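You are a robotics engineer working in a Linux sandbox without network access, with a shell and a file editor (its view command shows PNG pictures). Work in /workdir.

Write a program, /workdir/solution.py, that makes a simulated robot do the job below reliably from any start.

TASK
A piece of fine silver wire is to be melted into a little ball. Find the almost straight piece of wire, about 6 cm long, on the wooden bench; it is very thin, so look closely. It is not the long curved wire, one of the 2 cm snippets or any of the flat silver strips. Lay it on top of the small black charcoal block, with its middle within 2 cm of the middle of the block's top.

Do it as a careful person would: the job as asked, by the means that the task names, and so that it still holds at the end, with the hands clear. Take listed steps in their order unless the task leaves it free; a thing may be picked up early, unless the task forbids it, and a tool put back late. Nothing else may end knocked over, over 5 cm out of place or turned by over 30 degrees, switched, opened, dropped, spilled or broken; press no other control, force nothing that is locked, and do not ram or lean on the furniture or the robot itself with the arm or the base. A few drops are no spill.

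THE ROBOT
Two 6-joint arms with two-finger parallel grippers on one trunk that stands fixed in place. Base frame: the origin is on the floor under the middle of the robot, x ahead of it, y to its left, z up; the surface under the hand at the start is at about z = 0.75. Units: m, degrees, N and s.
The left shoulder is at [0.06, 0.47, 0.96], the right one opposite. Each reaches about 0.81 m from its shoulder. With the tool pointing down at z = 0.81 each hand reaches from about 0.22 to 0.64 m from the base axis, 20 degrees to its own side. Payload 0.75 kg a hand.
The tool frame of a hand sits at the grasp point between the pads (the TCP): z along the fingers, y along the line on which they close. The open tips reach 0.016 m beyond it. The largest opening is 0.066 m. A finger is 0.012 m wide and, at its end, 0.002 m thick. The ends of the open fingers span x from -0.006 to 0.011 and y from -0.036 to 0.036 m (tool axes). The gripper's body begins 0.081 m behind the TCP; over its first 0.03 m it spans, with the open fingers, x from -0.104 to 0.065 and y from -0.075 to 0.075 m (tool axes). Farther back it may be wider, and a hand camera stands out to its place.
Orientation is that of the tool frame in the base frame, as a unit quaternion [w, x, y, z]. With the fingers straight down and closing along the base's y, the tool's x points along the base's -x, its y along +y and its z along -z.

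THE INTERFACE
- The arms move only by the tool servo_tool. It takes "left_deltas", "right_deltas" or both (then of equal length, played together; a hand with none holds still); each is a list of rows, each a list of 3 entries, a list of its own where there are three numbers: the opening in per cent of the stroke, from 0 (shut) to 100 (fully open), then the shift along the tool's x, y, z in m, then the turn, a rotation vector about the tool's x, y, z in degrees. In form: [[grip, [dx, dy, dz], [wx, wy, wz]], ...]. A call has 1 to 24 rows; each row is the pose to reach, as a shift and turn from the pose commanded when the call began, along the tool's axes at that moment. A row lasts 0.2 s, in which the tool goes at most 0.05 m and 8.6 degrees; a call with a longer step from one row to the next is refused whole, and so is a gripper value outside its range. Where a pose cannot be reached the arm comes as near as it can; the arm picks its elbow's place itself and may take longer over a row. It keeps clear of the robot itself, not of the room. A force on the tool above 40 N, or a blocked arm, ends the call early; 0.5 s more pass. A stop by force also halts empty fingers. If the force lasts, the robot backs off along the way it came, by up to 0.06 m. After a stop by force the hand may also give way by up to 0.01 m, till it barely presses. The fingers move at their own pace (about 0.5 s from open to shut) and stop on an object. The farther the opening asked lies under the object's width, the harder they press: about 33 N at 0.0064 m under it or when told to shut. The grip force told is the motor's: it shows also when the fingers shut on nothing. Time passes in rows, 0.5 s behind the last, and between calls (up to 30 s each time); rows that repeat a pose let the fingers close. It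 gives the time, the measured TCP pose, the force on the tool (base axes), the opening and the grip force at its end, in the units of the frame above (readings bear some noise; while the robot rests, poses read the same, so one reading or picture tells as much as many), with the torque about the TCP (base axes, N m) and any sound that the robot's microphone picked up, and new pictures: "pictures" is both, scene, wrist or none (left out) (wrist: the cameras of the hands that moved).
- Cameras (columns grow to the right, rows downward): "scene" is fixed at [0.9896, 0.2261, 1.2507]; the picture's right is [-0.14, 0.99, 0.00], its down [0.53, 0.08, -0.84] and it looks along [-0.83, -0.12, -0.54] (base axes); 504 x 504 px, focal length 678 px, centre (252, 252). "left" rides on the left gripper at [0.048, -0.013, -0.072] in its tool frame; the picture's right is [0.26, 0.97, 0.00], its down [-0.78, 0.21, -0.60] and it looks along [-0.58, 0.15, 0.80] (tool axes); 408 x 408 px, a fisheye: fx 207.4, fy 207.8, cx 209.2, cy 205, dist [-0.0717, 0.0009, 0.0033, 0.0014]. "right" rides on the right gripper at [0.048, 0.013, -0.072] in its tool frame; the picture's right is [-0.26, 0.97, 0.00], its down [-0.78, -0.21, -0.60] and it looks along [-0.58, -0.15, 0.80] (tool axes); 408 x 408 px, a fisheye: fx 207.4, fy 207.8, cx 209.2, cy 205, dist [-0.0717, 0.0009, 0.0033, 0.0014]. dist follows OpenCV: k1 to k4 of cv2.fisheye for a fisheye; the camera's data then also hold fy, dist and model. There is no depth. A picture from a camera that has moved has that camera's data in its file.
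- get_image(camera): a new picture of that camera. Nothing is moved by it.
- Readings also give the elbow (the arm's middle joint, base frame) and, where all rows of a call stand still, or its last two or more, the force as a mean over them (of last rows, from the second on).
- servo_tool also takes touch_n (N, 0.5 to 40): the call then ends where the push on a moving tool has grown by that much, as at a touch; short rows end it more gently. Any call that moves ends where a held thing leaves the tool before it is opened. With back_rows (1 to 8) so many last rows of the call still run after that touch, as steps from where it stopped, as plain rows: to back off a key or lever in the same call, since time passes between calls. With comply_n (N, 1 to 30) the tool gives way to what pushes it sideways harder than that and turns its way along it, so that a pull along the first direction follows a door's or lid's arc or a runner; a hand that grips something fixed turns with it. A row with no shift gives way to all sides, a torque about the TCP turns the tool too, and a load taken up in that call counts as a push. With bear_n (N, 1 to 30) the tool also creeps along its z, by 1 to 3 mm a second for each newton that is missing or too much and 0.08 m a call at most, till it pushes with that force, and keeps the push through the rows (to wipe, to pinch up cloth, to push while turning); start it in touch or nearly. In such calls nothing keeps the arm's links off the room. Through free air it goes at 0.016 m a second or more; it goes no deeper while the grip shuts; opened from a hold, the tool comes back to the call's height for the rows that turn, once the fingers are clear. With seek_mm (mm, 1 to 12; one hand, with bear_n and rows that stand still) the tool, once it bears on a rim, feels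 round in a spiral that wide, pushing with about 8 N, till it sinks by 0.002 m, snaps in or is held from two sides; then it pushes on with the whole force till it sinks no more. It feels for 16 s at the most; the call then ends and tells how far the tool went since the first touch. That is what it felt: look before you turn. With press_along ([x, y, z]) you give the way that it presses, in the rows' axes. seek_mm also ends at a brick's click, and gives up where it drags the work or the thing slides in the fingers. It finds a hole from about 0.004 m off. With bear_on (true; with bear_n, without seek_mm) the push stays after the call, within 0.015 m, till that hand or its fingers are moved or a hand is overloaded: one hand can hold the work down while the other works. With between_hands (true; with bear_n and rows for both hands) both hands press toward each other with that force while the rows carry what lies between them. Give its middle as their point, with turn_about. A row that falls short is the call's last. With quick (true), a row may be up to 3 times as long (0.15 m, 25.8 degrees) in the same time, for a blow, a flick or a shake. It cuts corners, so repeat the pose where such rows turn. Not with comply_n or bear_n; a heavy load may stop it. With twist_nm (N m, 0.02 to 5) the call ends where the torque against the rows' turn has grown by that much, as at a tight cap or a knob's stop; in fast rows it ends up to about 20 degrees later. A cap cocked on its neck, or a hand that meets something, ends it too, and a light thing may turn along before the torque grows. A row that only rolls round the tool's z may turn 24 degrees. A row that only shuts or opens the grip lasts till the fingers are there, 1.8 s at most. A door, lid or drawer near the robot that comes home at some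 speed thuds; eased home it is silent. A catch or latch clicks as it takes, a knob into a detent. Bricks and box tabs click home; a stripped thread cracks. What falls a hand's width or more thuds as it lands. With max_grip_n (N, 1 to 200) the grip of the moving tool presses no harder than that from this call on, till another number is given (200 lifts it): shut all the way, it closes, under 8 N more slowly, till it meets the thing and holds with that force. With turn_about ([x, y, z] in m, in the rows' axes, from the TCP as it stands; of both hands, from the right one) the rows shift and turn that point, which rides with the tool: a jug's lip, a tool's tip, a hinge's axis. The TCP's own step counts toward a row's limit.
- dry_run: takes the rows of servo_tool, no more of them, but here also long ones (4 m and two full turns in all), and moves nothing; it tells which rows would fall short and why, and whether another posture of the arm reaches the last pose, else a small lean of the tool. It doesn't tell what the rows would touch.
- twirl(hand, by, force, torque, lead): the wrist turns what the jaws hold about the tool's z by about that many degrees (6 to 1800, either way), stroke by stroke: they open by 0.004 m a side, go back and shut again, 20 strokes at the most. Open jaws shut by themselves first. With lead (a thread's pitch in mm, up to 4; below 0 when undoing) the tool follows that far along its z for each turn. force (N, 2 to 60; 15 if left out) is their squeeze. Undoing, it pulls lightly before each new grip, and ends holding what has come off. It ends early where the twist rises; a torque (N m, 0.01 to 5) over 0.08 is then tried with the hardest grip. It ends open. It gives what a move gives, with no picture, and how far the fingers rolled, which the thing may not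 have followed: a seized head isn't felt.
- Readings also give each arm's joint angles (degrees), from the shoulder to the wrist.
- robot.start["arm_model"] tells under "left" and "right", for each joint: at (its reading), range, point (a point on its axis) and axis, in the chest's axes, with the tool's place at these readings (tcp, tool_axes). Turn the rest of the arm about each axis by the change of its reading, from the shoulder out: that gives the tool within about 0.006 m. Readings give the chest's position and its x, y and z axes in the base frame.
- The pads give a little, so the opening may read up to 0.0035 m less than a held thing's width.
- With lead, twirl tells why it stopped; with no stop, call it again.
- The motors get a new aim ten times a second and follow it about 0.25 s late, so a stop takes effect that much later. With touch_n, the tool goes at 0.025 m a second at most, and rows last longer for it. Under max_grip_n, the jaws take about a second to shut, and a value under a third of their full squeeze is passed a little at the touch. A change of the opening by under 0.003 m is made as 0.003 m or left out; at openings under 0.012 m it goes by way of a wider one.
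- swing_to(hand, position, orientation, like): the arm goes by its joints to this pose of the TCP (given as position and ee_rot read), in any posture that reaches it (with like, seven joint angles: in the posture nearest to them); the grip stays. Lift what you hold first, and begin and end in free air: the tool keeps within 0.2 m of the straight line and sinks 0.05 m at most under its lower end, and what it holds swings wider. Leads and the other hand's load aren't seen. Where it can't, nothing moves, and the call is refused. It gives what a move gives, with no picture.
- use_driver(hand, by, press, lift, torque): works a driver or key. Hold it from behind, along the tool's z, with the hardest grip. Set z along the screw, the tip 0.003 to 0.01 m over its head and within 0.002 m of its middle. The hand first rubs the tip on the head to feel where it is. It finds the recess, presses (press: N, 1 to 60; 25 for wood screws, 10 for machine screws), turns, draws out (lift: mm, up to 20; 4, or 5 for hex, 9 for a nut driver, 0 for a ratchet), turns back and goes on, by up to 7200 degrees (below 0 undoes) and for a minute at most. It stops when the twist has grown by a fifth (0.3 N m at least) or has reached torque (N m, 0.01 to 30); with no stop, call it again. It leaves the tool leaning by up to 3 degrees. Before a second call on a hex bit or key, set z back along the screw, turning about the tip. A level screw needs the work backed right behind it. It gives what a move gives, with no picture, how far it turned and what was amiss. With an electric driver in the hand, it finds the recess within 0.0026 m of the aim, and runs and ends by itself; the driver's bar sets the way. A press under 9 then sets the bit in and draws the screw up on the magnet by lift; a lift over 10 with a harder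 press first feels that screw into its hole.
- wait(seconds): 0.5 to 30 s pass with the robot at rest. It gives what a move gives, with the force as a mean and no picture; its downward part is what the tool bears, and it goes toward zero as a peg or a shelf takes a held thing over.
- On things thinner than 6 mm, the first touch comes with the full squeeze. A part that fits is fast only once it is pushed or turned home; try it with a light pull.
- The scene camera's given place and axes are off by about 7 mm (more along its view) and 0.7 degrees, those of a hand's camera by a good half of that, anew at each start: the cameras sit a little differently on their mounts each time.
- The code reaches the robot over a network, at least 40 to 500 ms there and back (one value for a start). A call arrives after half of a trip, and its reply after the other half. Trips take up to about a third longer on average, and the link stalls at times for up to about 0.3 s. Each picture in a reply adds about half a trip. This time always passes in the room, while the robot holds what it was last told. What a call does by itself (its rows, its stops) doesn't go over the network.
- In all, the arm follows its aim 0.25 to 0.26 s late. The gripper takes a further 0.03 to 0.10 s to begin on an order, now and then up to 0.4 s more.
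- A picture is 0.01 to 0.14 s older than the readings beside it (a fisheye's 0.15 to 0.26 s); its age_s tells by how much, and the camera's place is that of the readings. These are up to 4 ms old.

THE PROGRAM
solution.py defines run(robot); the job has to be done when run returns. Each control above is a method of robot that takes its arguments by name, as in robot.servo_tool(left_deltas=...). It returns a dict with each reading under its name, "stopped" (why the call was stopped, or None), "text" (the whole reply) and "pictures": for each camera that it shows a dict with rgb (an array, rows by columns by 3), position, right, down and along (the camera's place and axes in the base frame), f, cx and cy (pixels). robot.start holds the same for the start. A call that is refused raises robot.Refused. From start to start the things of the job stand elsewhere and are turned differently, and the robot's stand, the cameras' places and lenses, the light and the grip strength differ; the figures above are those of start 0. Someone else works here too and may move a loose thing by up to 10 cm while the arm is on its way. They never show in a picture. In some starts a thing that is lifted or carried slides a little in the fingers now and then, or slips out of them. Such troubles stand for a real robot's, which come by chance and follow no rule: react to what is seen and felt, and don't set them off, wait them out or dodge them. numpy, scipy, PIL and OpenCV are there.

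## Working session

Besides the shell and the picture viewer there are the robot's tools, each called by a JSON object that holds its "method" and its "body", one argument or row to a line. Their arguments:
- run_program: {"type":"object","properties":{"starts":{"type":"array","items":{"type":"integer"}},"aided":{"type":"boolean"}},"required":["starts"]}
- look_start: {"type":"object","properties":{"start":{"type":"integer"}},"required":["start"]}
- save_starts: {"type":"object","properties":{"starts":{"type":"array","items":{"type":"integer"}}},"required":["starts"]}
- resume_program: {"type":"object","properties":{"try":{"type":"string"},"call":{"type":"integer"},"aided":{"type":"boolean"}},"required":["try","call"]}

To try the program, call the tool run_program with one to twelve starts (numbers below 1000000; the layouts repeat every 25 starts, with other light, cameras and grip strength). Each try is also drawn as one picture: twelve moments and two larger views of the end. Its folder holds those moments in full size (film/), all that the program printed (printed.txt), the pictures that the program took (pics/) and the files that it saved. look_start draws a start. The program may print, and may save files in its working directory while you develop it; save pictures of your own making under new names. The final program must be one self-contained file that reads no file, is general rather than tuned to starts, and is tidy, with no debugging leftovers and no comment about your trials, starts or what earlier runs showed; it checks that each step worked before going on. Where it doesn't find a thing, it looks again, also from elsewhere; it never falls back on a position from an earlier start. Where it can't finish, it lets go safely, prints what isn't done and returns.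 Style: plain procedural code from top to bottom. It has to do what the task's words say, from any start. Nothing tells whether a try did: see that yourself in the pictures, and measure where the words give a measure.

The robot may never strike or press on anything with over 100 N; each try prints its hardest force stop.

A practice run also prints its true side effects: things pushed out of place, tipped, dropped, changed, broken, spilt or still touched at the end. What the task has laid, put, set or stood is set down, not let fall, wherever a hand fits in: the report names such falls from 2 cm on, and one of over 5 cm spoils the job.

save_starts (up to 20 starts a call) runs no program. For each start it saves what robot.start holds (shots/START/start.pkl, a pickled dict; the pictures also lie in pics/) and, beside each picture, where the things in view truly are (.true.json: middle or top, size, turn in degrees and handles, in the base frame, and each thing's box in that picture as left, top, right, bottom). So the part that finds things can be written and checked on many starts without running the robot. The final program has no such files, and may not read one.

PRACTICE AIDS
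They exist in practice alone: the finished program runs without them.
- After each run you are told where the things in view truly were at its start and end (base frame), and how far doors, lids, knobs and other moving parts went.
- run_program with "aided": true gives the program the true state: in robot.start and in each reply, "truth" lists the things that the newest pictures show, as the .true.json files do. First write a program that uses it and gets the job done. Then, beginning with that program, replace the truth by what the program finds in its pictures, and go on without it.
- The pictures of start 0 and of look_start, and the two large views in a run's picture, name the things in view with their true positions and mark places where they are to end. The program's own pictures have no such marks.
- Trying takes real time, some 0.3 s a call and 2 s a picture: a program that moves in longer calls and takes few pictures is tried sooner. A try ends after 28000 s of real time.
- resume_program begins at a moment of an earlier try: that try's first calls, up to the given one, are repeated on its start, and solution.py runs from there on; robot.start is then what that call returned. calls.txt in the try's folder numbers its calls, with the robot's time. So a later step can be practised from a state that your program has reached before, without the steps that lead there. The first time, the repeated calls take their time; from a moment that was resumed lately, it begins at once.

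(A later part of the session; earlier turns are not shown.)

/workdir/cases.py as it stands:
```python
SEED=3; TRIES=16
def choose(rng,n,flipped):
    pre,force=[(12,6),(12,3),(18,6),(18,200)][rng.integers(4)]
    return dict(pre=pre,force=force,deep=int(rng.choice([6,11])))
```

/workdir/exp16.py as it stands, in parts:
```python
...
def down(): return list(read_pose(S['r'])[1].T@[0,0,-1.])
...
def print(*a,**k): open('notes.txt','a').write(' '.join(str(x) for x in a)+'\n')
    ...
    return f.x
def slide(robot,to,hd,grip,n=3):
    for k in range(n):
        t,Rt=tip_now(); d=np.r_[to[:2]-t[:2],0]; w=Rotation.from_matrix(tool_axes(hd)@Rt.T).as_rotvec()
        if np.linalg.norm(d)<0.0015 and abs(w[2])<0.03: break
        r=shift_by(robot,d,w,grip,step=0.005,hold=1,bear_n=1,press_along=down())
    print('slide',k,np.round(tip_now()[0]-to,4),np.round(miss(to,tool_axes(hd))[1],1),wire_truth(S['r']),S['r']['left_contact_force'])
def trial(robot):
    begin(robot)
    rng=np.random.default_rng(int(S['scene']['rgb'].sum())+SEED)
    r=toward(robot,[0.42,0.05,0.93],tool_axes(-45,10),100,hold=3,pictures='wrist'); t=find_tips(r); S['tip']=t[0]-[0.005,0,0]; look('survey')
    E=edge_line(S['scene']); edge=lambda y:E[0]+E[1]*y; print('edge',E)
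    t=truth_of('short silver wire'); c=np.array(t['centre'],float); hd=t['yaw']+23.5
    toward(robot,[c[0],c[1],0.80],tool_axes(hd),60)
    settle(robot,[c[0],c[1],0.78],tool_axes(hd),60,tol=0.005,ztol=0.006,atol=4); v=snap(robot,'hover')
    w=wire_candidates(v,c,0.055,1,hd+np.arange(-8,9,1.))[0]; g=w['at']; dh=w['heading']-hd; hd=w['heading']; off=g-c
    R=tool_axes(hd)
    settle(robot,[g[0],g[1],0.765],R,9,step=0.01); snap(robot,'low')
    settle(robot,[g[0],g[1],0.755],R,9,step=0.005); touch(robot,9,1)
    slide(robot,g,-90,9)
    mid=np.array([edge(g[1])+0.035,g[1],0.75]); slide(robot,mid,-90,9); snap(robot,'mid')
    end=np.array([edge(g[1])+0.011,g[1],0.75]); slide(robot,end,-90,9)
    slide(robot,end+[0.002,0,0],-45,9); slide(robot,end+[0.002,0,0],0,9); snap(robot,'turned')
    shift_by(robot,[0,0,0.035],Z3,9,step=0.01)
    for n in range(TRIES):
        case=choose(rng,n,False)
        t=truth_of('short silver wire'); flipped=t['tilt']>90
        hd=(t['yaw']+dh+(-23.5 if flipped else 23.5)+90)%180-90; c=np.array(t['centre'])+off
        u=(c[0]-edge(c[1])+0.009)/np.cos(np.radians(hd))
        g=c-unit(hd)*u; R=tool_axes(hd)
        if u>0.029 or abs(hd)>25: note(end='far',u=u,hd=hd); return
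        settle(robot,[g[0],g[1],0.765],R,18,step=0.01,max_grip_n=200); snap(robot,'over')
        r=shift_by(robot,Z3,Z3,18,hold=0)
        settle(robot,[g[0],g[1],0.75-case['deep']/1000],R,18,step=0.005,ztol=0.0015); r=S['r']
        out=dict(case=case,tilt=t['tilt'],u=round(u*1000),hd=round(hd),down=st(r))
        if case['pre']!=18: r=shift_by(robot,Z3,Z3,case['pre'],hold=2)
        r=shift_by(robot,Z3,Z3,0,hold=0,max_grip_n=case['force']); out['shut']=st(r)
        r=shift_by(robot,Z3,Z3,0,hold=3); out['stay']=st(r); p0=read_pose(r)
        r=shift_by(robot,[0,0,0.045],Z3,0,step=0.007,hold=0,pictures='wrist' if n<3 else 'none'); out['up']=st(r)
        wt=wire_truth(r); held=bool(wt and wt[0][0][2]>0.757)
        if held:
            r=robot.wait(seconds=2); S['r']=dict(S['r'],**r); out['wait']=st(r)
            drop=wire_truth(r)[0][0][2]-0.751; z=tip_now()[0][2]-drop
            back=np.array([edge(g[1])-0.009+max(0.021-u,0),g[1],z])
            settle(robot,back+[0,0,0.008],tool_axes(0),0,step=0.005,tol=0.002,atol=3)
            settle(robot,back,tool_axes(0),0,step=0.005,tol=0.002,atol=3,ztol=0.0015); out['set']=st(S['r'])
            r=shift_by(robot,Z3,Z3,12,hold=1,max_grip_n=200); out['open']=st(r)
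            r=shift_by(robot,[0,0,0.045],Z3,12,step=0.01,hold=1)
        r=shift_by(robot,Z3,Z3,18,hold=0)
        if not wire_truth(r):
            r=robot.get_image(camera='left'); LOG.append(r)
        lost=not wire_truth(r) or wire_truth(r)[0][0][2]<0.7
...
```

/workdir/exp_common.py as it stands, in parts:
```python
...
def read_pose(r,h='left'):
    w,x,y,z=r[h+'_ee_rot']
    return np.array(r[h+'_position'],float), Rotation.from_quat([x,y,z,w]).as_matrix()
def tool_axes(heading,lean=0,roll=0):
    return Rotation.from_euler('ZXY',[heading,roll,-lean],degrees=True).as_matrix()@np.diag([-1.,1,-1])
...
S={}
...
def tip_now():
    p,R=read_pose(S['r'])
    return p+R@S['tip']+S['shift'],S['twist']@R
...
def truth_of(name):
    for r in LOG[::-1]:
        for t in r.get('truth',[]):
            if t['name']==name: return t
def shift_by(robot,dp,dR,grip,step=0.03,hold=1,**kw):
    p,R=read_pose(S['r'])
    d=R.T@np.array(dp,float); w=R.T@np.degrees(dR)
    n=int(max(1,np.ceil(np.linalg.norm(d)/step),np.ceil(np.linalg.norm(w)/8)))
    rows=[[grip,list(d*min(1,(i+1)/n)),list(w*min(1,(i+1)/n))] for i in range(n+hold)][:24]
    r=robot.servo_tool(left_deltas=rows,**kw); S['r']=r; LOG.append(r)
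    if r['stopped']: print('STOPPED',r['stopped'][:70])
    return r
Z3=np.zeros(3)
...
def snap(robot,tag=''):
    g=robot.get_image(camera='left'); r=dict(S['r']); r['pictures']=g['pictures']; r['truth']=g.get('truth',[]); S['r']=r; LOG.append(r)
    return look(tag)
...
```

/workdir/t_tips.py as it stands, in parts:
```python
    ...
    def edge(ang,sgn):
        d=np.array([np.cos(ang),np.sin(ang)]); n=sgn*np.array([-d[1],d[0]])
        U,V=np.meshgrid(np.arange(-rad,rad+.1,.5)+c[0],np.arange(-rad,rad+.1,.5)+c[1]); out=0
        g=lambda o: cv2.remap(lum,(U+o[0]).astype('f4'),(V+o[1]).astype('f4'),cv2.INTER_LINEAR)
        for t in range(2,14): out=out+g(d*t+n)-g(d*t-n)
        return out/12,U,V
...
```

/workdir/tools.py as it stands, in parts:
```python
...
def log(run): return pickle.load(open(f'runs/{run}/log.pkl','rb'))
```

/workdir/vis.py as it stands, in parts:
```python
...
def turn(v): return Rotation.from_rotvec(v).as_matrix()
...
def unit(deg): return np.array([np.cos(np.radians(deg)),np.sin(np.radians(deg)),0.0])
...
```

```bash
cd /workdir; cat > t_arm.py <<'EOF'
import tools,numpy as np
from scipy.spatial.transform import Rotation
np.set_printoptions(suppress=True,linewidth=200,precision=1)
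L=tools.log('023_start7'); M=L[0]['arm_model']['left']
J=[0,1,3,4,5,6]
def pose(r):
    w,x,y,z=r['left_ee_rot']; return np.array(r['left_position']),Rotation.from_quat([x,y,z,w]).as_matrix()
def fk(q):
    R=np.eye(3); t=np.zeros(3); A=[];P=[]
    for j in J:
        a=np.array(M['axis'][j]); p=np.array(M['point'][j]); A.append(R@a); P.append(R@p+t)
        Rj=Rotation.from_rotvec(a*np.radians(q[j]-M['at'][j])).as_matrix(); t=t+R@(p-Rj@p); R=R@Rj
    tcp=R@np.array(M['tcp'])+t
    return tcp+[0,0,0.96],np.array([np.r_[np.cross(a,tcp-p),a] for a,p in zip(A,P)]).T
rows=[]
for i,r in enumerate(L):
    if 'cmd' not in r: continue
    p,R=pose(r); tcp,Jm=fk(r['left_joint angles'])
    e=np.r_[r['cmd'][0]-p,Rotation.from_matrix(r['cmd'][1]@R.T).as_rotvec()]
    dq=np.degrees(np.linalg.solve(Jm,e)); tau=Jm.T@np.r_[r['left_contact_force'],r['left_torque']]
    rows.append((i,e,dq,tau))
    if __name__=='__main__' and (i%3==0 and i<54 or 54<=i<92 or r['stopped']): print(i,r['dp']*1000,'e',e[:3]*1000,np.degrees(e[3:]),'dq',np.round(dq,2).tolist(),'tau',np.round(tau,2).tolist(),'F',r['left_contact_force'],'z%.1f'%(p[2]*1000),'STOP'*bool(r['stopped']))
D=np.array([x[2] for x in rows[:50]]); T=np.array([x[3] for x in rows[:50]])
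for j in range(6):
    f=np.polyfit(T[:,j],D[:,j],1); print(j,np.round(f,3).tolist(),'res %.3f'%np.std(D[:,j]-np.polyval(f,T[:,j])),'range %.2f %.2f'%(D[:,j].min(),D[:,j].max()))
EOF
python3 t_arm.py
```

```text
6 [-3.6  2.4  0.9] e [-2.1 -4.1 11.9] [-1.8  0.1 -0.3] dq [0.06, -1.59, 0.68, 0.92, -0.6, -0.51] tau [0.1, -2.18, -5.44, 0.11, -3.9, 0.01] F [9.5, -18.8, -1.0] z815.3 
9 [10.   3.   1.1] e [ 0.4 -3.5 10.8] [-1.6  0.1 -0.2] dq [-0.16, -1.18, 0.13, 0.84, -0.37, -0.56] tau [0.27, 2.61, 3.78, 0.2, 2.26, 0.04] F [-6.3, 10.7, -2.2] z831.4 
12 [-3.   4.9 -7.5] e [-3.2 -3.6 12.3] [-1.5  0.1 -0.1] dq [0.2, -1.68, 0.78, 0.76, -0.44, -0.1] tau [0.14, -2.91, -5.96, -0.02, -4.08, -0.06] F [9.9, -19.7, 0.3] z820.7 
15 [-1.2  0.3  1.2] e [-1.1 -4.5 19.6] [-2.2 -0.1 -0.1] dq [0.0, -2.47, 0.82, 0.89, -0.36, -0.37] tau [-0.38, -1.64, -6.55, -0.12, -5.19, 0.07] F [12.6, -23.6, -4.1] z808.0 
18 [-1.3 -1.2  5.4] e [-1.9 -3.7  4.9] [-0.9  0.5 -0.1] dq [0.04, -0.26, -0.47, 0.88, 0.12, -0.26] tau [-0.27, 3.15, 6.78, -0.1, 4.86, -0.03] F [-11.3, 23.3, -0.2] z829.7 
21 [ 1.3 -0.6  4.8] e [-1.  -4.6  9.1] [-1.4  0.2 -0.1] dq [0.01, -0.71, -0.45, 0.85, 0.05, -0.31] tau [0.49, 4.16, 6.53, 0.23, 4.03, 0.01] F [-10.6, 19.2, -2.7] z823.0 
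24 [ 4.9 -4.1  3.1] e [-0.8 -2.1  2.5] [-0.8  0.5 -0.1] dq [-0.1, -0.27, 0.04, 0.8, -0.29, -0.35] tau [0.16, 4.05, 7.9, 0.15, 5.92, 0.05] F [-14.7, 27.5, -0.6] z831.8 
27 [ 2.1 -0.9 -4.4] e [-1.  -2.9 11.1] [-1.3 -0.2  0.4] dq [0.06, -1.51, 0.78, 0.49, -0.5, 0.29] tau [0.25, -2.93, -5.12, 0.25, -3.69, -0.03] F [8.8, -17.8, 0.4] z810.0 
30 [-3.1  1.7 -0.8] e [-1.3 -5.6 22.9] [-2.5 -0.4  0.1] dq [0.12, -2.94, 1.11, 0.68, -0.55, 0.15] tau [0.74, -2.97, -7.99, -0.06, -6.78, -0.06] F [15.2, -31.8, -3.7] z808.6 
33 [-7.1 -2.   4.5] e [-1.  -6.4 24. ] [-2.4 -0.8  0.1] dq [0.25, -3.01, 1.12, 0.43, -0.61, 0.24] tau [0.19, -2.26, -7.89, -0.05, -6.78, -0.05] F [17.3, -30.8, -5.4] z800.3 
36 [-5.8  1.8 -2.7] e [-1.5 -6.3 23.2] [-2.4 -0.6 -0.1] dq [0.21, -2.88, 0.94, 0.68, -0.48, -0.09] tau [0.17, -2.22, -7.78, 0.12, -6.15, -0.03] F [15.3, -28.5, -4.6] z801.3 
39 [-14.   -9.    6.8] e [-2.2 -5.9 13.1] [-1.6  0.1 -0.5] dq [0.19, -1.27, -0.18, 0.77, -0.07, -0.52] tau [-0.36, 2.22, 2.13, 0.13, 0.95, 0.08] F [-1.4, 4.1, -2.7] z811.4 
42 [0.  3.4 2.2] e [-0.2 -4.3 15.3] [-2.1  0.3  0.1] dq [-0.19, -2.0, 0.74, 1.11, -0.58, -0.33] tau [0.38, -2.96, -6.38, -0.31, -4.71, -0.08] F [10.1, -22.3, -1.5] z797.2 
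45 [-0.3 13.4 -7.4] e [ 0.5 -6.3 22.9] [-2.5 -0.2 -0.2] dq [-0.09, -2.74, 0.69, 0.98, -0.32, -0.62] tau [0.57, -1.45, -7.16, -0.01, -5.64, -0.03] F [12.4, -26.9, -6.4] z781.9 
48 [ -6.9 -15.2  -1. ] e [-1.6 -3.3  2.6] [-1.   0.6 -0. ] dq [-0.04, -0.17, -0.16, 0.96, -0.32, -0.31] tau [0.44, 3.09, 7.61, -0.02, 5.68, -0.04] F [-13.2, 27.1, 1.5] z818.0 
51 [9.2 3.  3.2] e [-0.5 -2.5  3.3] [-0.8  0.3  0.2] dq [-0.06, -0.27, -0.14, 0.62, -0.21, -0.01] tau [0.59, 3.92, 7.81, 0.37, 5.66, -0.0] F [-14.0, 26.3, -0.2] z821.9 
55 [ 0.  0. -3.] e [-2.6  0.6 -2.1] [-0.1  0.9 -0.1] dq [-0.09, -0.0, 0.43, 0.88, -0.15, -0.47] tau [-0.33, -3.46, -2.97, 0.02, -0.96, 0.04] F [3.4, -5.6, 4.8] z789.1 
56 [ 0.  0. -3.] e [-2.4 -0.3 -1.1] [-0.3  0.8 -0.1] dq [-0.06, -0.01, 0.23, 0.87, -0.12, -0.45] tau [0.01, -1.69, -0.21, 0.08, 0.67, 0.06] F [-1.3, 2.3, 4.1] z785.1 
57 [ 0.  0. -3.] e [-2.8 -1.4 -1.1] [-0.4  0.7 -0.1] dq [0.03, 0.06, 0.11, 0.86, -0.21, -0.36] tau [0.07, -1.89, -0.02, -0.11, 1.04, -0.01] F [-1.7, 3.1, 5.1] z782.1 
58 [ 0.  0. -3.] e [-3.4 -1.  -1.8] [-0.3  0.8 -0.1] dq [0.06, 0.11, 0.15, 0.87, -0.14, -0.34] tau [0.3, -3.52, -2.31, -0.01, -0.34, -0.01] F [1.0, -3.1, 5.8] z779.8 
59 [ 0.  0. -3.] e [-3.4 -1.2 -2.1] [-0.4  0.7 -0.1] dq [0.08, 0.04, 0.34, 0.86, -0.43, -0.32] tau [0.19, -2.2, -1.02, -0.04, 0.26, -0.01] F [-0.1, -0.5, 4.4] z777.1 
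60 [ 0.  0. -3.] e [-3.1 -1.5 -0.8] [-0.4  0.7 -0.1] dq [0.06, 0.02, 0.12, 0.87, -0.19, -0.34] tau [0.34, -2.72, -0.88, -0.03, 0.6, -0.02] F [-1.2, 1.1, 5.9] z772.8 
61 [ 0.  0. -3.] e [-3.2 -1.7 -0.2] [-0.5  0.6 -0.1] dq [0.09, -0.14, 0.32, 0.86, -0.39, -0.32] tau [0.45, -1.2, 0.84, 0.07, 1.49, -0.0] F [-3.4, 4.9, 4.7] z769.2 
62 [ 0.  0. -3.] e [-3.  -1.9 -0.1] [-0.5  0.6 -0.1] dq [0.08, -0.09, 0.19, 0.86, -0.31, -0.34] tau [0.42, -0.98, 1.44, 0.06, 1.93, -0.0] F [-4.4, 7.0, 5.1] z766.1 
63 [ 0.  0. -3.] e [-3.3 -1.6 -1.5] [-0.4  0.6 -0.1] dq [0.12, 0.03, 0.25, 0.78, -0.4, -0.27] tau [0.03, -1.06, 0.77, -0.08, 1.37, -0.0] F [-2.4, 4.6, 4.3] z764.5 
64 [ 0.  0. -3.] e [-3.2 -1.7 -3.5] [-0.4  0.6 -0.1] dq [0.11, 0.26, 0.19, 0.78, -0.57, -0.27] tau [0.38, -2.59, 0.87, 0.06, 2.2, 0.01] F [-4.7, 7.7, 8.5] z763.5 
65 [ 0.  0. -3.] e [-3.2 -1.6 -6.5] [-0.4  0.6 -0.1] dq [0.11, 0.54, 0.24, 0.78, -0.91, -0.27] tau [0.12, -4.27, 0.82, -0.06, 2.94, -0.04] F [-5.8, 11.1, 12.8] z763.5 
66 [ 0.  0. -3.] e [-3.2 -1.4 -9.4] [-0.3  0.6 -0.1] dq [0.13, 0.87, 0.19, 0.69, -1.09, -0.22] tau [0.53, -5.01, 1.06, 0.09, 3.55, -0.06] F [-7.6, 13.1, 15.2] z763.4 
67 [ 0.  0. -3.] e [ -3.1  -1.3 -12.3] [-0.3  0.6 -0.1] dq [0.11, 1.15, 0.21, 0.69, -1.4, -0.23] tau [0.56, -6.78, 1.06, 0.09, 4.36, -0.03] F [-9.5, 16.6, 19.8] z763.3 
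68 [ 0.  0. -3.] e [ -3.1  -1.2 -15.3] [-0.3  0.6 -0.1] dq [0.11, 1.43, 0.26, 0.69, -1.74, -0.23] tau [-0.16, -7.34, 2.04, -0.13, 5.55, -0.03] F [-10.9, 22.2, 22.9] z763.3 
69 [ 0. -8.  0.] e [ -3.3  -7.7 -15.7] [-0.5  0.5  0. ] dq [0.43, 2.75, -2.31, 0.69, -0.63, 0.19] tau [0.42, -5.95, -7.71, 0.17, -4.23, 0.01] F [9.7, -20.9, 3.2] z763.7 STOP
70 [ 0. -8.  0.] e [ -5.   -9.1 -21.9] [0.1 0.8 0.1] dq [0.63, 4.09, -3.78, 0.72, 0.14, 0.51] tau [-0.2, 3.67, 7.84, -0.09, 5.59, -0.02] F [-13.0, 26.7, 2.9] z769.9 
71 [ 0. -8.  0.] e [ -5.2  -9.4 -21.4] [0.1 0.8 0. ] dq [0.64, 4.26, -4.28, 0.71, 0.46, 0.43] tau [-0.28, 3.43, 7.68, -0.15, 5.84, -0.05] F [-13.2, 28.0, 3.7] z769.4 
72 [ 0. -8.  0.] e [ -5.3  -8.8 -21.9] [-0.   0.8  0. ] dq [0.59, 4.3, -4.31, 0.78, 0.37, 0.39] tau [-0.45, 3.7, 7.8, -0.16, 6.25, -0.02] F [-13.7, 29.9, 3.8] z769.9 
73 [ 0. -8.  0.] e [ -4.7  -9.2 -21.2] [-0.   0.8  0. ] dq [0.54, 4.84, -5.59, 0.78, 1.1, 0.37] tau [-0.38, 4.88, 8.31, -0.16, 6.61, -0.04] F [-14.4, 31.7, 2.4] z769.2 
74 [0. 8. 0.] e [ -3.2  -5.  -15.7] [0.1 0.7 0. ] dq [0.29, 3.03, -3.01, 0.62, 0.34, 0.14] tau [0.41, -6.85, -9.83, 0.07, -6.92, 0.0] F [14.9, -32.7, 0.1] z763.7 
75 [0. 8. 0.] e [ -2.1  -3.8 -15.6] [0.2 0.8 0. ] dq [0.14, 2.83, -2.6, 0.64, 0.28, -0.04] tau [0.2, -6.41, -9.67, -0.03, -6.54, 0.0] F [14.6, -30.9, 0.0] z763.6 
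76 [0. 8. 0.] e [ -1.6  -3.4 -15.8] [0.3 0.6 0.1] dq [0.14, 2.72, -2.28, 0.47, 0.1, 0.11] tau [1.25, -6.31, -9.61, 0.37, -6.21, -0.0] F [12.3, -30.0, 0.4] z763.8 
77 [0. 8. 0.] e [ -1.1  -4.  -15.8] [0.3 0.5 0.1] dq [0.16, 2.76, -2.33, 0.38, 0.03, 0.14] tau [1.18, -5.29, -9.01, 0.42, -5.85, 0.03] F [11.6, -28.1, -0.8] z763.8 
78 [0. 8. 0.] e [ -0.7  -3.2 -15.7] [0.3 0.5 0.1] dq [0.09, 2.57, -1.92, 0.38, -0.18, 0.06] tau [0.89, -5.16, -9.1, 0.3, -5.78, 0.01] F [12.0, -27.4, -0.9] z763.7 
79 [8. 0. 0.] e [ -1.2  -8.6 -18.2] [-0.2  0.4 -0.2] dq [0.35, 3.47, -3.22, 0.53, -0.27, -0.06] tau [0.51, 3.3, 6.64, 0.34, 4.33, 0.11] F [-11.9, 20.2, 1.6] z766.2 
80 [8. 0. 0.] e [ -2.   -7.4 -21.9] [ 0.1  0.6 -0.1] dq [0.39, 3.84, -3.22, 0.45, -0.23, 0.14] tau [0.43, 3.15, 7.36, 0.29, 5.16, 0.07] F [-13.9, 23.7, 3.1] z769.9 
81 [8. 0. 0.] e [ -2.1  -7.5 -22.1] [ 0.1  0.6 -0.1] dq [0.41, 3.91, -3.34, 0.44, -0.17, 0.16] tau [0.33, 3.29, 7.31, 0.26, 5.16, 0.08] F [-14.1, 23.7, 2.8] z770.1 
82 [8. 0. 0.] e [ -2.1  -8.  -22.3] [ 0.1  0.6 -0.1] dq [0.44, 4.09, -3.7, 0.43, 0.01, 0.2] tau [-0.11, 2.9, 7.27, 0.07, 5.46, 0.05] F [-14.3, 25.0, 4.0] z770.3 
83 [8. 0. 0.] e [ -1.7  -8.  -22.2] [ 0.1  0.6 -0.1] dq [0.41, 4.21, -3.99, 0.42, 0.19, 0.18] tau [0.3, 3.61, 7.8, 0.19, 5.78, 0.06] F [-16.1, 25.9, 3.3] z770.2 
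84 [-8.  0.  0.] e [ -4.8  -9.4 -15.8] [-0.2  0.4  0. ] dq [0.72, 3.12, -3.08, 0.52, -0.03, 0.56] tau [-0.4, -5.84, -8.33, -0.06, -5.1, 0.0] F [14.4, -23.3, 1.5] z763.8 
85 [-8.  0.  0.] e [-10.8 -10.1 -15.9] [ 0.   0.9 -0.6] dq [1.17, 2.89, -2.59, 0.87, 0.19, 0.29] tau [-1.55, -5.75, -9.33, -0.48, -6.04, 0.01] F [18.2, -25.9, -0.3] z763.9 
86 [-8.  0.  0.] e [-12.9 -11.3 -15.8] [-0.1  1.1 -0.6] dq [1.36, 2.86, -2.53, 1.05, 0.15, 0.4] tau [-2.14, -4.54, -7.43, -0.74, -4.79, 0.02] F [15.3, -19.2, -0.3] z763.8 
87 [-8.  0.  0.] e [-11.8  -9.6 -16. ] [ 0.   0.9 -0.5] dq [1.24, 2.67, -2.09, 0.89, -0.11, 0.44] tau [-1.65, -5.24, -9.05, -0.57, -5.79, -0.02] F [17.1, -24.9, -0.8] z764.0 
88 [-8.  0.  0.] e [-14.2 -10.9 -15.9] [-0.   1.2 -0.7] dq [1.44, 2.71, -2.18, 1.17, -0.0, 0.29] tau [-2.37, -5.16, -8.63, -0.77, -5.32, 0.02] F [16.9, -22.4, -0.1] z763.9 
89 [ 0. -8.  0.] e [ -5.   -9.3 -19.4] [-0.   0.8  0.1] dq [0.62, 3.71, -3.47, 0.81, 0.13, 0.44] tau [-0.46, 3.12, 7.48, -0.24, 5.27, -0.07] F [-11.9, 25.4, 3.5] z767.4 
90 [ 0. -8.  0.] e [ -5.4  -9.2 -17.1] [-0.   0.8  0.1] dq [0.64, 3.56, -3.7, 0.8, 0.5, 0.48] tau [-0.31, 3.41, 7.42, -0.13, 5.36, -0.05] F [-12.1, 25.4, 3.2] z765.1 
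91 [ 0. -8.  0.] e [ -6.   -8.7 -15.7] [-0.   0.8  0. ] dq [0.66, 3.41, -3.72, 0.8, 0.67, 0.42] tau [-0.11, 3.02, 7.66, -0.15, 6.12, -0.09] F [-13.8, 28.5, 5.2] z763.7 
111 [ 0. -8.  0.] e [-13.9 -13.6 -15.8] [-0.   1.3 -0.6] dq [1.45, 3.78, -4.46, 1.24, 1.28, 0.46] tau [0.4, -4.12, -5.92, 0.04, -3.74, -0.04] F [8.7, -18.2, 0.8] z763.8 STOP
0 [-0.088, 0.041] res 0.135 range -0.25 0.34
1 [0.261, -1.553] res 0.646 range -3.01 0.04
2 [-0.07, 0.281] res 0.292 range -0.85 1.29
3 [-0.325, 0.825] res 0.176 range 0.32 1.24
4 [0.022, -0.308] res 0.247 range -0.90 0.39
5 [-3.083, -0.264] res 0.214 range -0.83 0.29
```

```bash
cd /workdir; python3 - <<'EOF'
s=open('exp16.py').read()
a=s.index('def slide'); b=s.index('def trial')
s=s[:a]+'''def wire_now():
    t=truth_of('short silver wire'); return np.array(t['centre'],float),(t['yaw']+(-23.5 if t['tilt']>90 else 23.5)+135)%180-135
def stroke(robot,d,deg,grip):
    w=Rotation.from_matrix(tool_axes(S['hd']+deg)@tip_now()[1].T).as_rotvec(); w[:2]*=0.5; w[2]=np.radians(deg); S['hd']+=deg
    r=shift_by(robot,d,w,grip,step=0.003,hold=3,bear_n=1,press_along=down())
    c,h=wire_now(); t,R=tip_now(); e=c+S['off']-t
    print('stroke',np.round(d[:2]*1000),deg,'tip',np.round(t*1000,1),'tool %.1f'%np.degrees(np.arctan2(-R[1,0],-R[0,0])),'wire',c,h,'rel %.1f %.1f'%(1000*e@unit(h),1000*e@unit(h+90)),'gap',r['left_finger_gap'],np.round(r['left_contact_force']))
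'''+s[b:]
a=s.index('    slide(robot,g,-90,9)'); b=s.index('    for n in range(TRIES)')
s=s[:a]+'''    S['hd']=hd; S['off']=off
    shift_by(robot,Z3,Z3,6,hold=2)
    for k in range(12):
        if wire_now()[1]+dh>-20: break
        stroke(robot,Z3,10,6)
    for k in range(30):
        c,h=wire_now(); left=c[0]+off[0]-edge(c[1])-0.0135
        if left<0.0015: break
        stroke(robot,unit(-128)*min(0.015,left*0.8),0,6)
    snap(robot,'pushed')
    shift_by(robot,Z3,Z3,12,hold=2)
    shift_by(robot,[0,0,0.035],Z3,12,step=0.01)
'''+s[b:]
s=s.replace("u=(c[0]-edge(c[1])+0.009)/","u=(c[0]-edge(c[1])+0.010)/").replace("if u>0.029 or abs(hd)>25","if u>0.030 or abs(hd)>30")
s=s.replace("edge(g[1])-0.009+max(0.021-u,0)","edge(g[1])-0.010")
open('exp16.py','w').write(s)
EOF
cat vis.py exp_common.py cases.py exp16.py > solution.py
```

```text
(no output)
```

{"method": "run_program", "body": {
  "starts": [3,7],
  "aided": true
}}

```text
start 3: the program ran to its end; ended at 88 s after 60 calls; force stops 0; side effects: none; picture: runs/024_start3/film.png
truly, at the start (base frame, m): short silver wire middle [0.345, -0.005, 0.75], turned -90.0 degrees; charcoal block middle [0.613, 0.098, 0.76], turned 179.0 degrees; silver bezel strip middle [0.328, 0.204, 0.751], turned -90.0 degrees; long silver offcut middle [0.38, 0.231, 0.75], turned -90.0 degrees; first silver bezel strip bend middle [0.336, 0.186, 0.75], turned to 0.0 degrees (shut 0.0, open 80.0); short silver offcut middle [0.394, 0.228, 0.75], turned -90.0 degrees; second silver bezel strip bend middle [0.345, 0.17, 0.75], turned to 0.0 degrees (shut 0.0, open 80.0); brass tweezers middle [0.44, 0.221, 0.755], turned 46.0 degrees; third silver bezel strip bend middle [0.352, 0.154, 0.751],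 turned to 0.0 degrees (shut 0.0, open 80.0); brass tweezers arm middle [0.439, 0.227, 0.755], turned to -0.0 degrees (shut 0.0, open 4.0); fourth silver bezel strip bend middle [0.358, 0.141, 0.752], turned to 0.0 degrees (shut 0.0, open 80.0); soldering pick middle [0.434, 0.177, 0.754], turned 43.0 degrees; silver star plate middle [0.464, 0.143, 0.75], turned -90.0 degrees; silver star plate middle [0.487, 0.176, 0.75], turned -90.0 degrees; torch igniter button middle [0.585, -0.075, 0.897], slid to -0.0 (shut 0.0, open 0.005); torch gas knob middle [0.585, -0.1, 0.875], turned to 0.0 degrees (shut 0.0, open 120.0)
truly, at the end (base frame, m): charcoal block middle [0.613, 0.098, 0.76], turned 179.0 degrees; steel bench block middle [0.35, -0.3, 0.76], turned -86.0 degrees; second silver bezel strip bend middle [0.345, 0.17, 0.75], turned to 0.0 degrees (shut 0.0, open 80.0); narrow silver ring middle [0.515, -0.18, 0.756], turned -90.0 degrees; blackened silver ring middle [0.51, -0.212, 0.757], turned -90.0 degrees; silver star plate middle [0.47, 0.115, 0.75], turned -90.0 degrees; soldering pick middle [0.434, 0.177, 0.754], turned 43.0 degrees; silver sheet middle [0.514, -0.27, 0.754], turned -84.0 degrees; jewellers hammer middle [0.39, -0.419, 0.762], turned 2.0 degrees; felt tray middle [0.54, -0.23, 0.756], turned -90.0 degrees; wide silver ring middle [0.56, -0.18, 0.76], turned -90.0 degrees; silver star plate middle [0.464, 0.143, 0.75], turned -90.0 degrees; butane blowtorch middle [0.585, -0.059, 0.821], turned -90.0 degrees; long silver offcut middle [0.38, 0.231, 0.75], turned -90.0 degrees; torch gas knob middle [0.585, -0.1, 0.875], turned to 0.0 degrees (shut 0.0, open 120.0); brass tweezers middle [0.44, 0.221, 0.755], turned 46.0 degrees
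truly, parts that move: first silver bezel strip bend turns from 0 (shut) to 80 (open) degrees: 0 at the start, 0 to 0 on the way, 0 at the end; second silver bezel strip bend turns from 0 (shut) to 80 (open) degrees: 0 at the start, 0 to 0 on the way, 0 at the end; third silver bezel strip bend turns from 0 (shut) to 80 (open) degrees: 0 at the start, 0 to 0 on the way, 0 at the end; brass tweezers arm turns from 0 (shut) to 4 (open) degrees: -0 at the start, -0 to -0 on the way, -0 at the end; fourth silver bezel strip bend turns from 0 (shut) to 80 (open) degrees: 0 at the start, 0 to 0 on the way, 0 at the end; torch igniter button slides from 0 (shut) to 5 (open) mm: -0 at the start, -0 to -0 on the way, -0 at the end; torch gas knob turns from 0 (shut) to 120 (open) degrees: 0 at the start, 0 to 0 on the way, 0 at the end; third hand jaw turns from 0 (shut) to 10 (open) degrees: -0 at the start, -0 to -0 on the way, -0 at the end

start 7: the program ran to its end; ended at 87 s after 60 calls; force stops 1, the hardest at 40 N; side effects: none; picture: runs/024_start7/film.png
truly, at the start (base frame, m): short silver wire middle [0.337, 0.201, 0.75], turned -90.0 degrees; charcoal block middle [0.495, 0.158, 0.76], turned 25.0 degrees; soldering block middle [0.409, 0.556, 0.786], turned -69.0 degrees; third hand jaw middle [0.58, 0.439, 0.826], turned to -0.0 degrees (shut 0.0, open 10.0); long silver offcut middle [0.38, 0.331, 0.75], turned -90.0 degrees; short silver offcut middle [0.394, 0.328, 0.75], turned -90.0 degrees; brass tweezers arm middle [0.439, 0.327, 0.755], turned to -0.0 degrees (shut 0.0, open 4.0); brass tweezers middle [0.44, 0.321, 0.755], turned 46.0 degrees; soldering board middle [0.451, 0.565, 0.771], turned -90.0 degrees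; third hand arm middle [0.59, 0.401, 0.818], turned to 0.0 degrees (shut -25.0, open 50.0); silver bezel strip middle [0.328, 0.304, 0.751], turned -90.0 degrees; wire rack middle [0.443, 0.576, 0.757], turned -90.0 degrees; first silver bezel strip bend middle [0.336, 0.286, 0.75], turned to 0.0 degrees (shut 0.0, open 80.0); soldering pick middle [0.434, 0.277, 0.754], turned 43.0 degrees; third hand swivel middle [0.61, 0.371, 0.818], turned to 0.0 degrees (shut -80.0, open 80.0); second silver bezel strip bend middle [0.345, 0.27, 0.75], turned to 0.0 degrees (shut 0.0, open 80.0)
truly, at the end (base frame, m): charcoal block middle [0.495, 0.158, 0.76], turned 25.0 degrees; fourth silver bezel strip bend middle [0.358, 0.241, 0.752], turned to 0.0 degrees (shut 0.0, open 80.0); third silver bezel strip bend middle [0.352, 0.254, 0.751], turned to 0.0 degrees (shut 0.0, open 80.0); second silver bezel strip bend middle [0.345, 0.27, 0.75], turned to 0.0 degrees (shut 0.0, open 80.0); first silver bezel strip bend middle [0.336, 0.286, 0.75], turned to 0.0 degrees (shut 0.0, open 80.0); thin silver offcut middle [0.447, 0.186, 0.75], turned -90.0 degrees; silver bezel strip middle [0.328, 0.304, 0.751], turned -90.0 degrees; soldering pick middle [0.434, 0.277, 0.754], turned 43.0 degrees; silver star plate middle [0.47, 0.215, 0.75], turned -90.0 degrees; silver star plate middle [0.464, 0.243, 0.75], turned -90.0 degrees; long silver offcut middle [0.38, 0.331, 0.75], turned -90.0 degrees; short silver offcut middle [0.394, 0.328, 0.75], turned -90.0 degrees; brass tweezers middle [0.44, 0.321, 0.755], turned 46.0 degrees; steel bench block middle [0.35, -0.2, 0.76], turned -86.0 degrees; silver star plate middle [0.487, 0.276, 0.75], turned -90.0 degrees; brass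 tweezers arm middle [0.439, 0.327, 0.755], turned to -0.0 degrees (shut 0.0, open 4.0)
truly, parts that move: third hand jaw turns from 0 (shut) to 10 (open) degrees: -0 at the start, -0 to -0 on the way, -0 at the end; brass tweezers arm turns from 0 (shut) to 4 (open) degrees: -0 at the start, -0 to -0 on the way, -0 at the end; third hand arm turns from -25 (shut) to 50 (open) degrees: 0 at the start, 0 to 0 on the way, 0 at the end; first silver bezel strip bend turns from 0 (shut) to 80 (open) degrees: 0 at the start, 0 to 0 on the way, 0 at the end; third hand swivel turns from -80 (shut) to 80 (open) degrees: 0 at the start, 0 to 0 on the way, 0 at the end; second silver bezel strip bend turns from 0 (shut) to 80 (open) degrees: 0 at the start, 0 to 0 on the way, 0 at the end; torch igniter button slides from 0 (shut) to 5 (open) mm: -0 at the start, -0 to -0 on the way, -0 at the end; torch gas knob turns from 0 (shut) to 120 (open) degrees: 0 at the start, 0 to 0 on the way, 0 at the end
```

```bash
cd /workdir; for d in runs/024_*; do head -22 $d/notes.txt | sed 's/  */ /g' | cut -c1-200;  cat $d/res.txt | cut -c1-250; done
```

```text
look survey 360 391 shift [ 2.5 -1.6 -4.4] twist [-0.6 0.7 1.2] tip [0.424 0.0548 0.9373]
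edge [ 0.24798497 -0.00031825]
 settle 6 [-0.3 0.8 -2.9] [ 0.3 0. -0.1]
stroke [0. 0.] 10 tip [340.1 -3.4 750.8] tool -55.9 wire [ 0.345 -0.006 0.75 ] -65.5 rel 2.4 1.4 gap 0.0044 [-11. 19. 5.]
stroke [0. 0.] 10 tip [338.9 -4.5 750.8] tool -45.9 wire [ 0.344 -0.006 0.75 ] -61.5 rel 1.6 1.9 gap 0.0044 [-10. 14. 6.]
stroke [0. 0.] 10 tip [339.3 -7.5 750.5] tool -35.9 wire [ 0.343 -0.006 0.75 ] -52.5 rel -1.3 2.3 gap 0.0044 [ 3. -4. 6.]
stroke [0. 0.] 10 tip [338.3 -8.5 750.5] tool -25.9 wire [ 0.342 -0.006 0.75 ] -41.5 rel -1.5 3.2 gap 0.0042 [-2. 4. 6.]
stroke [0. 0.] 10 tip [337.8 -10.1 750.5] tool -15.9 wire [ 0.341 -0.007 0.75 ] -32.5 rel -1.8 3.8 gap 0.0044 [-2. 4. 6.]
stroke [0. 0.] 10 tip [337.6 -11.7 750.5] tool -5.8 wire [ 0.341 -0.007 0.75 ] -22.5 rel -1.5 5.6 gap 0.0044 [-4. 7. 6.]
stroke [0. 0.] 10 tip [337.6 -13.4 750.5] tool 3.9 wire [ 0.34 -0.008 0.75 ] -11.5 rel -1.5 6.2 gap 0.0044 [-5. 9. 6.]
stroke [ -9. -12.] 0 tip [333.1 -20.7 750.5] tool 4.5 wire [ 0.338 -0.016 0.75 ] -5.5 rel 1.7 5.9 gap 0.0042 [-10. 24. 4.]
stroke [ -9. -12.] 0 tip [322.9 -33. 750.5] tool 4.5 wire [ 0.337 -0.027 0.75 ] 5.5 rel 12.0 5.9 gap 0.004 [-12. 26. 5.]
stroke [ -9. -12.] 0 tip [313.9 -44.7 750.5] tool 4.4 wire [ 0.336 -0.036 0.75 ] 13.5 rel 21.2 4.9 gap 0.0042 [-11. 26. 5.]
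stroke [ -9. -12.] 0 tip [307.8 -56.3 750.5] tool 4.6 wire [ 0.336 -0.042 0.75 ] 26.5 rel 29.7 2.3 gap 0.0042 [-2. 13. 6.]
stroke [ -9. -12.] 0 tip [296.9 -68.7 750.4] tool 4.5 wire [ 0.336 -0.045 0.75 ] 34.5 rel 44.0 -0.3 gap 0.0046 [-12. 30. 5.]
stroke [ -9. -12.] 0 tip [288.4 -80.3 750.6] tool 4.6 wire [ 0.336 -0.045 0.75 ] 34.5 rel 57.6 4.4 gap 0.0044 [-4. 15. 5.]
stroke [ -9. -12.] 0 tip [284.6 -84.6 750.5] tool 4.7 wire [ 0.336 -0.045 0.75 ] 34.5 rel 63.2 5.8 gap 0.0042 [ 0. 10. 6.]
stroke [ -9. -12.] 0 tip [284.6 -84.7 750.5] tool 4.7 wire [ 0.336 -0.045 0.75 ] 34.5 rel 63.2 5.9 gap 0.0042 [4. 4. 7.]
stroke [ -9. -12.] 0 tip [284.5 -84.7 750.5] tool 4.8 wire [ 0.336 -0.045 0.75 ] 34.5 rel 63.3 5.9 gap 0.0042 [ 9. -8. 7.]
stroke [ -9. -12.] 0 tip [284.4 -84.8 750.5] tool 5.1 wire [ 0.336 -0.045 0.75 ] 34.5 rel 63.4 6.0 gap 0.0042 [ 9. -4. 7.]
stroke [ -9. -12.] 0 tip [276.4 -88.7 750.4] tool 4.7 wire [ 0.336 -0.045 0.75 ] 34.5 rel 72.3 4.6 gap 0.0044 [-0. 8. 6.]
stroke [ -9. -12.] 0 tip [276.3 -88.8 750.4] tool 4.8 wire [ 0.336 -0.045 0.75 ] 34.5 rel 72.4 4.6 gap 0.0044 [2. 7. 7.]
{"end": "far", "u": 0.1171230801807357, "hd": 35.5}
look survey 330 345 shift [10.7 10.2 1.9] twist [ 0.7 2.4 -0.1] tip [0.4287 0.0607 0.9301]
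edge [0.25415085 0.00384902]
stroke [0. 0.] 10 tip [341.2 199. 751.5] tool -57.5 wire [0.337 0.201 0.75 ] -66.5 rel -0.9 -0.1 gap 0.0046 [-9. 9. 4.]
stroke [0. 0.] 10 tip [341.5 198.6 751.3] tool -47.3 wire [0.338 0.201 0.75 ] -63.5 rel -1.0 0.7 gap 0.0044 [-10. 10. 8.]
stroke [0. 0.] 10 tip [341.9 196.7 751.5] tool -37.3 wire [0.338 0.201 0.75 ] -53.5 rel -2.6 1.7 gap 0.0046 [-2. 4. 4.]
STOPPED stopped in row 3 (left hand): the force on the tool passed its limit a
stroke [0. 0.] 10 tip [341.8 196.3 752. ] tool -34.9 wire [0.335 0.202 0.75 ] -39.5 rel -5.3 1.5 gap 0.0039 [-1. -0. 0.]
stroke [0. 0.] 10 tip [342.3 195.2 752.1] tool -24.7 wire [0.335 0.202 0.75 ] -39.5 rel -6.4 2.1 gap 0.0039 [-4. 4. 2.]
stroke [0. 0.] 10 tip [343.3 193. 752.1] tool -14.9 wire [0.335 0.202 0.75 ] -39.5 rel -8.5 3.1 gap 0.0039 [-4. 5. 7.]
stroke [0. 0.] 10 tip [344.2 192.4 752. ] tool -4.7 wire [0.335 0.202 0.751] -37.5 rel -9.5 3.4 gap 0.0041 [-5. 6. 9.]
stroke [0. 0.] 10 tip [344.3 190.8 752.1] tool 5.4 wire [0.334 0.201 0.75 ] -35.5 rel -10.6 3.6 gap 0.0041 [-2. 2. 8.]
stroke [0. 0.] 10 tip [345.3 189.4 752.1] tool 15.4 wire [0.335 0.201 0.751] -35.5 rel -11.5 4.7 gap 0.0039 [-3. 4. 9.]
stroke [0. 0.] 10 tip [346.4 188.2 752.1] tool 25.5 wire [0.335 0.201 0.75 ] -34.5 rel -12.9 5.3 gap 0.0039 [-2. 4. 8.]
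stroke [0. 0.] 10 tip [347.1 187.7 752.1] tool 34.7 wire [0.335 0.201 0.75 ] -34.5 rel -13.8 5.2 gap 0.0041 [-7. 8. 7.]
stroke [0. 0.] 10 tip [348.5 187.1 752.2] tool 45.0 wire [0.335 0.201 0.75 ] -34.5 rel -15.2 5.0 gap 0.0041 [-8. 7. 6.]
stroke [ -9. -12.] 0 tip [339.8 177.6 751.8] tool 45.5 wire [0.332 0.196 0.75 ] -32.5 rel -12.7 12.4 gap 0.0039 [-3. 5. 4.]
stroke [ -9. -12.] 0 tip [331.7 167.4 751.7] tool 45.6 wire [0.332 0.196 0.75 ] -32.5 rel -11.4 25.3 gap 0.0039 [-5. 10. 3.]
stroke [ -9. -12.] 0 tip [323.8 155.6 751.6] tool 45.8 wire [0.332 0.196 0.75 ] -32.5 rel -11.1 39.5 gap 0.0039 [-6. 13. 5.]
stroke [ -9. -12.] 0 tip [311.2 143. 751.7] tool 45.3 wire [0.332 0.196 0.75 ] -32.5 rel -7.2 56.8 gap 0.0039 [-8. 12. 4.]
stroke [ -9. -12.] 0 tip [305.2 132.6 751.6] tool 45.4 wire [0.332 0.196 0.75 ] -32.5 rel -7.7 68.9 gap 0.0041 [-5. 13. 6.]
stroke [ -9. -12.] 0 tip [295.7 120.4 751.7] tool 45.4 wire [0.332 0.196 0.75 ] -32.5 rel -6.2 84.3 gap 0.0041 [-6. 14. 6.]
stroke [ -9. -12.] 0 tip [285.8 108.2 751.4] tool 45.7 wire [0.332 0.196 0.75 ] -32.5 rel -4.4 99.9 gap 0.0039 [-6. 14. 4.]
{"end": "far", "u": 0.10892085587940889, "hd": -33.5}
```

```bash
cd /workdir; python3 - <<'EOF'
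s=open('exp16.py').read()
a=s.index('def stroke'); b=s.index('def trial')
s=s[:a]+'''def stroke(robot,ahead,deg,grip):
    c,h=wire_now(); t,R=tip_now(); e=c+S['off']-t; h+=S['dh']
    now=np.degrees(np.arctan2(-R[1,0],-R[0,0]))
    goal=t+unit(h)*(e@unit(h))*0.7-unit(h+90)*ahead
    Rg=tool_axes(now+deg); w=Rotation.from_matrix(Rg@R.T).as_rotvec(); w[:2]*=0.5
    arm=read_pose(S['r'])[1]@S['tip']
    d=goal-t+arm-turn(w)@arm; d[2]=0
    r=shift_by(robot,d,w,grip,step=0.003,hold=3,bear_n=1,press_along=down())
    c,h=wire_now(); t,R=tip_now(); e=c+S['off']-t
    print('stroke',np.round(d[:2]*1000),round(deg),'tip',np.round(t*1000,1),'tool %.1f'%np.degrees(np.arctan2(-R[1,0],-R[0,0])),'wire',c,h,'rel %.1f %.1f'%(1000*e@unit(h),1000*e@unit(h+90)),'gap',r['left_finger_gap'],np.round(r['left_contact_force']))
'''+s[b:]
a=s.index("    S['hd']=hd"); b=s.index("    snap(robot,'pushed')")
s=s[:a]+'''    S['dh']=dh; S['off']=off
    shift_by(robot,Z3,Z3,6,hold=2)
    for k in range(12):
        if wire_now()[1]+dh>-45: break
        stroke(robot,0,10,6)
    for k in range(30):
        c,h=wire_now(); left=c[0]+off[0]-edge(c[1])-0.0125
        if left<0.0015: break
        stroke(robot,min(0.015,left*0.9),0,6)
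    for k in range(12):
        if wire_now()[1]+dh>-12: break
        stroke(robot,0,10,6)
'''+s[b:]
open('exp16.py','w').write(s)
EOF
cat vis.py exp_common.py cases.py exp16.py > solution.py
```

```text
(no output)
```

{"method": "run_program", "body": {
  "starts": [2,7],
  "aided": true
}}

```text
start 2: the program ran to its end; ended at 110 s after 68 calls; force stops 0; side effects: none; picture: runs/025_start2/film.png
truly, at the start (base frame, m): short silver wire middle [0.354, 0.12, 0.75], turned -90.0 degrees; charcoal block middle [0.488, 0.017, 0.76], turned -32.0 degrees; third hand jaw middle [0.58, 0.339, 0.826], turned to -0.0 degrees (shut 0.0, open 10.0); third hand arm middle [0.59, 0.301, 0.818], turned to 0.0 degrees (shut -25.0, open 50.0); third hand swivel middle [0.61, 0.271, 0.818], turned to 0.0 degrees (shut -80.0, open 80.0); brass tweezers arm middle [0.439, 0.227, 0.755], turned to -0.0 degrees (shut 0.0, open 4.0); brass tweezers middle [0.44, 0.221, 0.755], turned 46.0 degrees; soldering block middle [0.409, 0.456, 0.786], turned -69.0 degrees; short silver offcut middle [0.394, 0.228, 0.75], turned -90.0 degrees; long silver offcut middle [0.38, 0.231, 0.75], turned -90.0 degrees; soldering board middle [0.451, 0.465, 0.771], turned -90.0 degrees; third hand stand middle [0.611, 0.272, 0.781], turned -90.0 degrees; silver star plate middle [0.487, 0.176, 0.75], turned -90.0 degrees; torch igniter button middle [0.585, -0.075, 0.897], slid to -0.0 (shut 0.0, open 0.005); soldering pick middle [0.434, 0.177, 0.754], turned 43.0 degrees; wire rack middle [0.443, 0.476, 0.757], turned -90.0 degrees
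truly, at the end (base frame, m): short silver wire middle [0.348, 0.116, 0.75], turned -28.0 degrees; charcoal block middle [0.488, 0.017, 0.76], turned -32.0 degrees; fourth silver bezel strip bend middle [0.358, 0.141, 0.752], turned to 0.0 degrees (shut 0.0, open 80.0); third silver bezel strip bend middle [0.352, 0.154, 0.751], turned to 0.0 degrees (shut 0.0, open 80.0); second silver bezel strip bend middle [0.345, 0.17, 0.75], turned to 0.0 degrees (shut 0.0, open 80.0); first silver bezel strip bend middle [0.336, 0.186, 0.75], turned to 0.0 degrees (shut 0.0, open 80.0); silver bezel strip middle [0.328, 0.204, 0.751], turned -90.0 degrees; thin silver offcut middle [0.447, 0.086, 0.75], turned -90.0 degrees; soldering pick middle [0.434, 0.177, 0.754], turned 43.0 degrees; long silver offcut middle [0.38, 0.231, 0.75], turned -90.0 degrees; silver star plate middle [0.47, 0.115, 0.75], turned -90.0 degrees; short silver offcut middle [0.394, 0.228, 0.75], turned -90.0 degrees; silver star plate middle [0.464, 0.143, 0.75], turned -90.0 degrees; brass tweezers middle [0.44, 0.221, 0.755], turned 46.0 degrees; steel bench block middle [0.35, -0.3, 0.76], turned -86.0 degrees; brass tweezers arm middle [0.439, 0.227, 0.755], turned to -0.0 degrees (shut 0.0, open 4.0)
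truly, parts that move: third hand jaw turns from 0 (shut) to 10 (open) degrees: -0 at the start, -0 to -0 on the way, -0 at the end; third hand arm turns from -25 (shut) to 50 (open) degrees: 0 at the start, 0 to 0 on the way, 0 at the end; third hand swivel turns from -80 (shut) to 80 (open) degrees: 0 at the start, 0 to 0 on the way, 0 at the end; brass tweezers arm turns from 0 (shut) to 4 (open) degrees: -0 at the start, -0 to -0 on the way, -0 at the end; torch igniter button slides from 0 (shut) to 5 (open) mm: -0 at the start, -0 to -0 on the way, -0 at the end; torch gas knob turns from 0 (shut) to 120 (open) degrees: 0 at the start, 0 to 0 on the way, 0 at the end; fourth silver bezel strip bend turns from 0 (shut) to 80 (open) degrees: 0 at the start, 0 to 0 on the way, 0 at the end; third silver bezel strip bend turns from 0 (shut) to 80 (open) degrees: 0 at the start, 0 to 0 on the way, 0 at the end

start 7: the program ran to its end; ended at 149 s after 105 calls; force stops 0; side effects: wire short on the floor; wire short was dropped, not set down; picture: runs/025_start7/film.png
truly, at the start (base frame, m): short silver wire middle [0.337, 0.201, 0.75], turned -90.0 degrees; charcoal block middle [0.495, 0.158, 0.76], turned 25.0 degrees; soldering block middle [0.409, 0.556, 0.786], turned -69.0 degrees; third hand jaw middle [0.58, 0.439, 0.826], turned to -0.0 degrees (shut 0.0, open 10.0); long silver offcut middle [0.38, 0.331, 0.75], turned -90.0 degrees; short silver offcut middle [0.394, 0.328, 0.75], turned -90.0 degrees; brass tweezers arm middle [0.439, 0.327, 0.755], turned to -0.0 degrees (shut 0.0, open 4.0); brass tweezers middle [0.44, 0.321, 0.755], turned 46.0 degrees; soldering board middle [0.451, 0.565, 0.771], turned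 -90.0 degrees; third hand arm middle [0.59, 0.401, 0.818], turned to 0.0 degrees (shut -25.0, open 50.0); silver bezel strip middle [0.328, 0.304, 0.751], turned -90.0 degrees; wire rack middle [0.443, 0.576, 0.757], turned -90.0 degrees; first silver bezel strip bend middle [0.336, 0.286, 0.75], turned to 0.0 degrees (shut 0.0, open 80.0); soldering pick middle [0.434, 0.277, 0.754], turned 43.0 degrees; third hand swivel middle [0.61, 0.371, 0.818], turned to 0.0 degrees (shut -80.0, open 80.0); second silver bezel strip bend middle [0.345, 0.27, 0.75], turned to 0.0 degrees (shut 0.0, open 80.0)
truly, at the end (base frame, m): charcoal block middle [0.495, 0.158, 0.76], turned 25.0 degrees; fourth silver bezel strip bend middle [0.358, 0.241, 0.752], turned to 0.0 degrees (shut 0.0, open 80.0); third silver bezel strip bend middle [0.352, 0.254, 0.751], turned to 0.0 degrees (shut 0.0, open 80.0); second silver bezel strip bend middle [0.345, 0.27, 0.75], turned to 0.0 degrees (shut 0.0, open 80.0); first silver bezel strip bend middle [0.336, 0.286, 0.75], turned to 0.0 degrees (shut 0.0, open 80.0); thin silver offcut middle [0.447, 0.186, 0.75], turned -90.0 degrees; silver bezel strip middle [0.328, 0.304, 0.751], turned -90.0 degrees; soldering pick middle [0.434, 0.277, 0.754], turned 43.0 degrees; silver star plate middle [0.47, 0.215, 0.75], turned -90.0 degrees; silver star plate middle [0.464, 0.243, 0.75], turned -90.0 degrees; long silver offcut middle [0.38, 0.331, 0.75], turned -90.0 degrees; steel bench block middle [0.35, -0.2, 0.76], turned -86.0 degrees; short silver offcut middle [0.394, 0.328, 0.75], turned -90.0 degrees; brass tweezers middle [0.44, 0.321, 0.755], turned 46.0 degrees; narrow silver ring middle [0.515, -0.08, 0.756], turned -90.0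 degrees; silver star plate middle [0.487, 0.276, 0.75], turned -90.0 degrees
truly, parts that move: third hand jaw turns from 0 (shut) to 10 (open) degrees: -0 at the start, -0 to -0 on the way, -0 at the end; brass tweezers arm turns from 0 (shut) to 4 (open) degrees: -0 at the start, -0 to -0 on the way, -0 at the end; third hand arm turns from -25 (shut) to 50 (open) degrees: 0 at the start, 0 to 0 on the way, 0 at the end; first silver bezel strip bend turns from 0 (shut) to 80 (open) degrees: 0 at the start, 0 to 0 on the way, 0 at the end; third hand swivel turns from -80 (shut) to 80 (open) degrees: 0 at the start, 0 to 0 on the way, 0 at the end; second silver bezel strip bend turns from 0 (shut) to 80 (open) degrees: 0 at the start, 0 to 0 on the way, 0 at the end; torch igniter button slides from 0 (shut) to 5 (open) mm: -0 at the start, -0 to -0 on the way, -0 at the end; torch gas knob turns from 0 (shut) to 120 (open) degrees: 0 at the start, 0 to 0 on the way, 0 at the end
```

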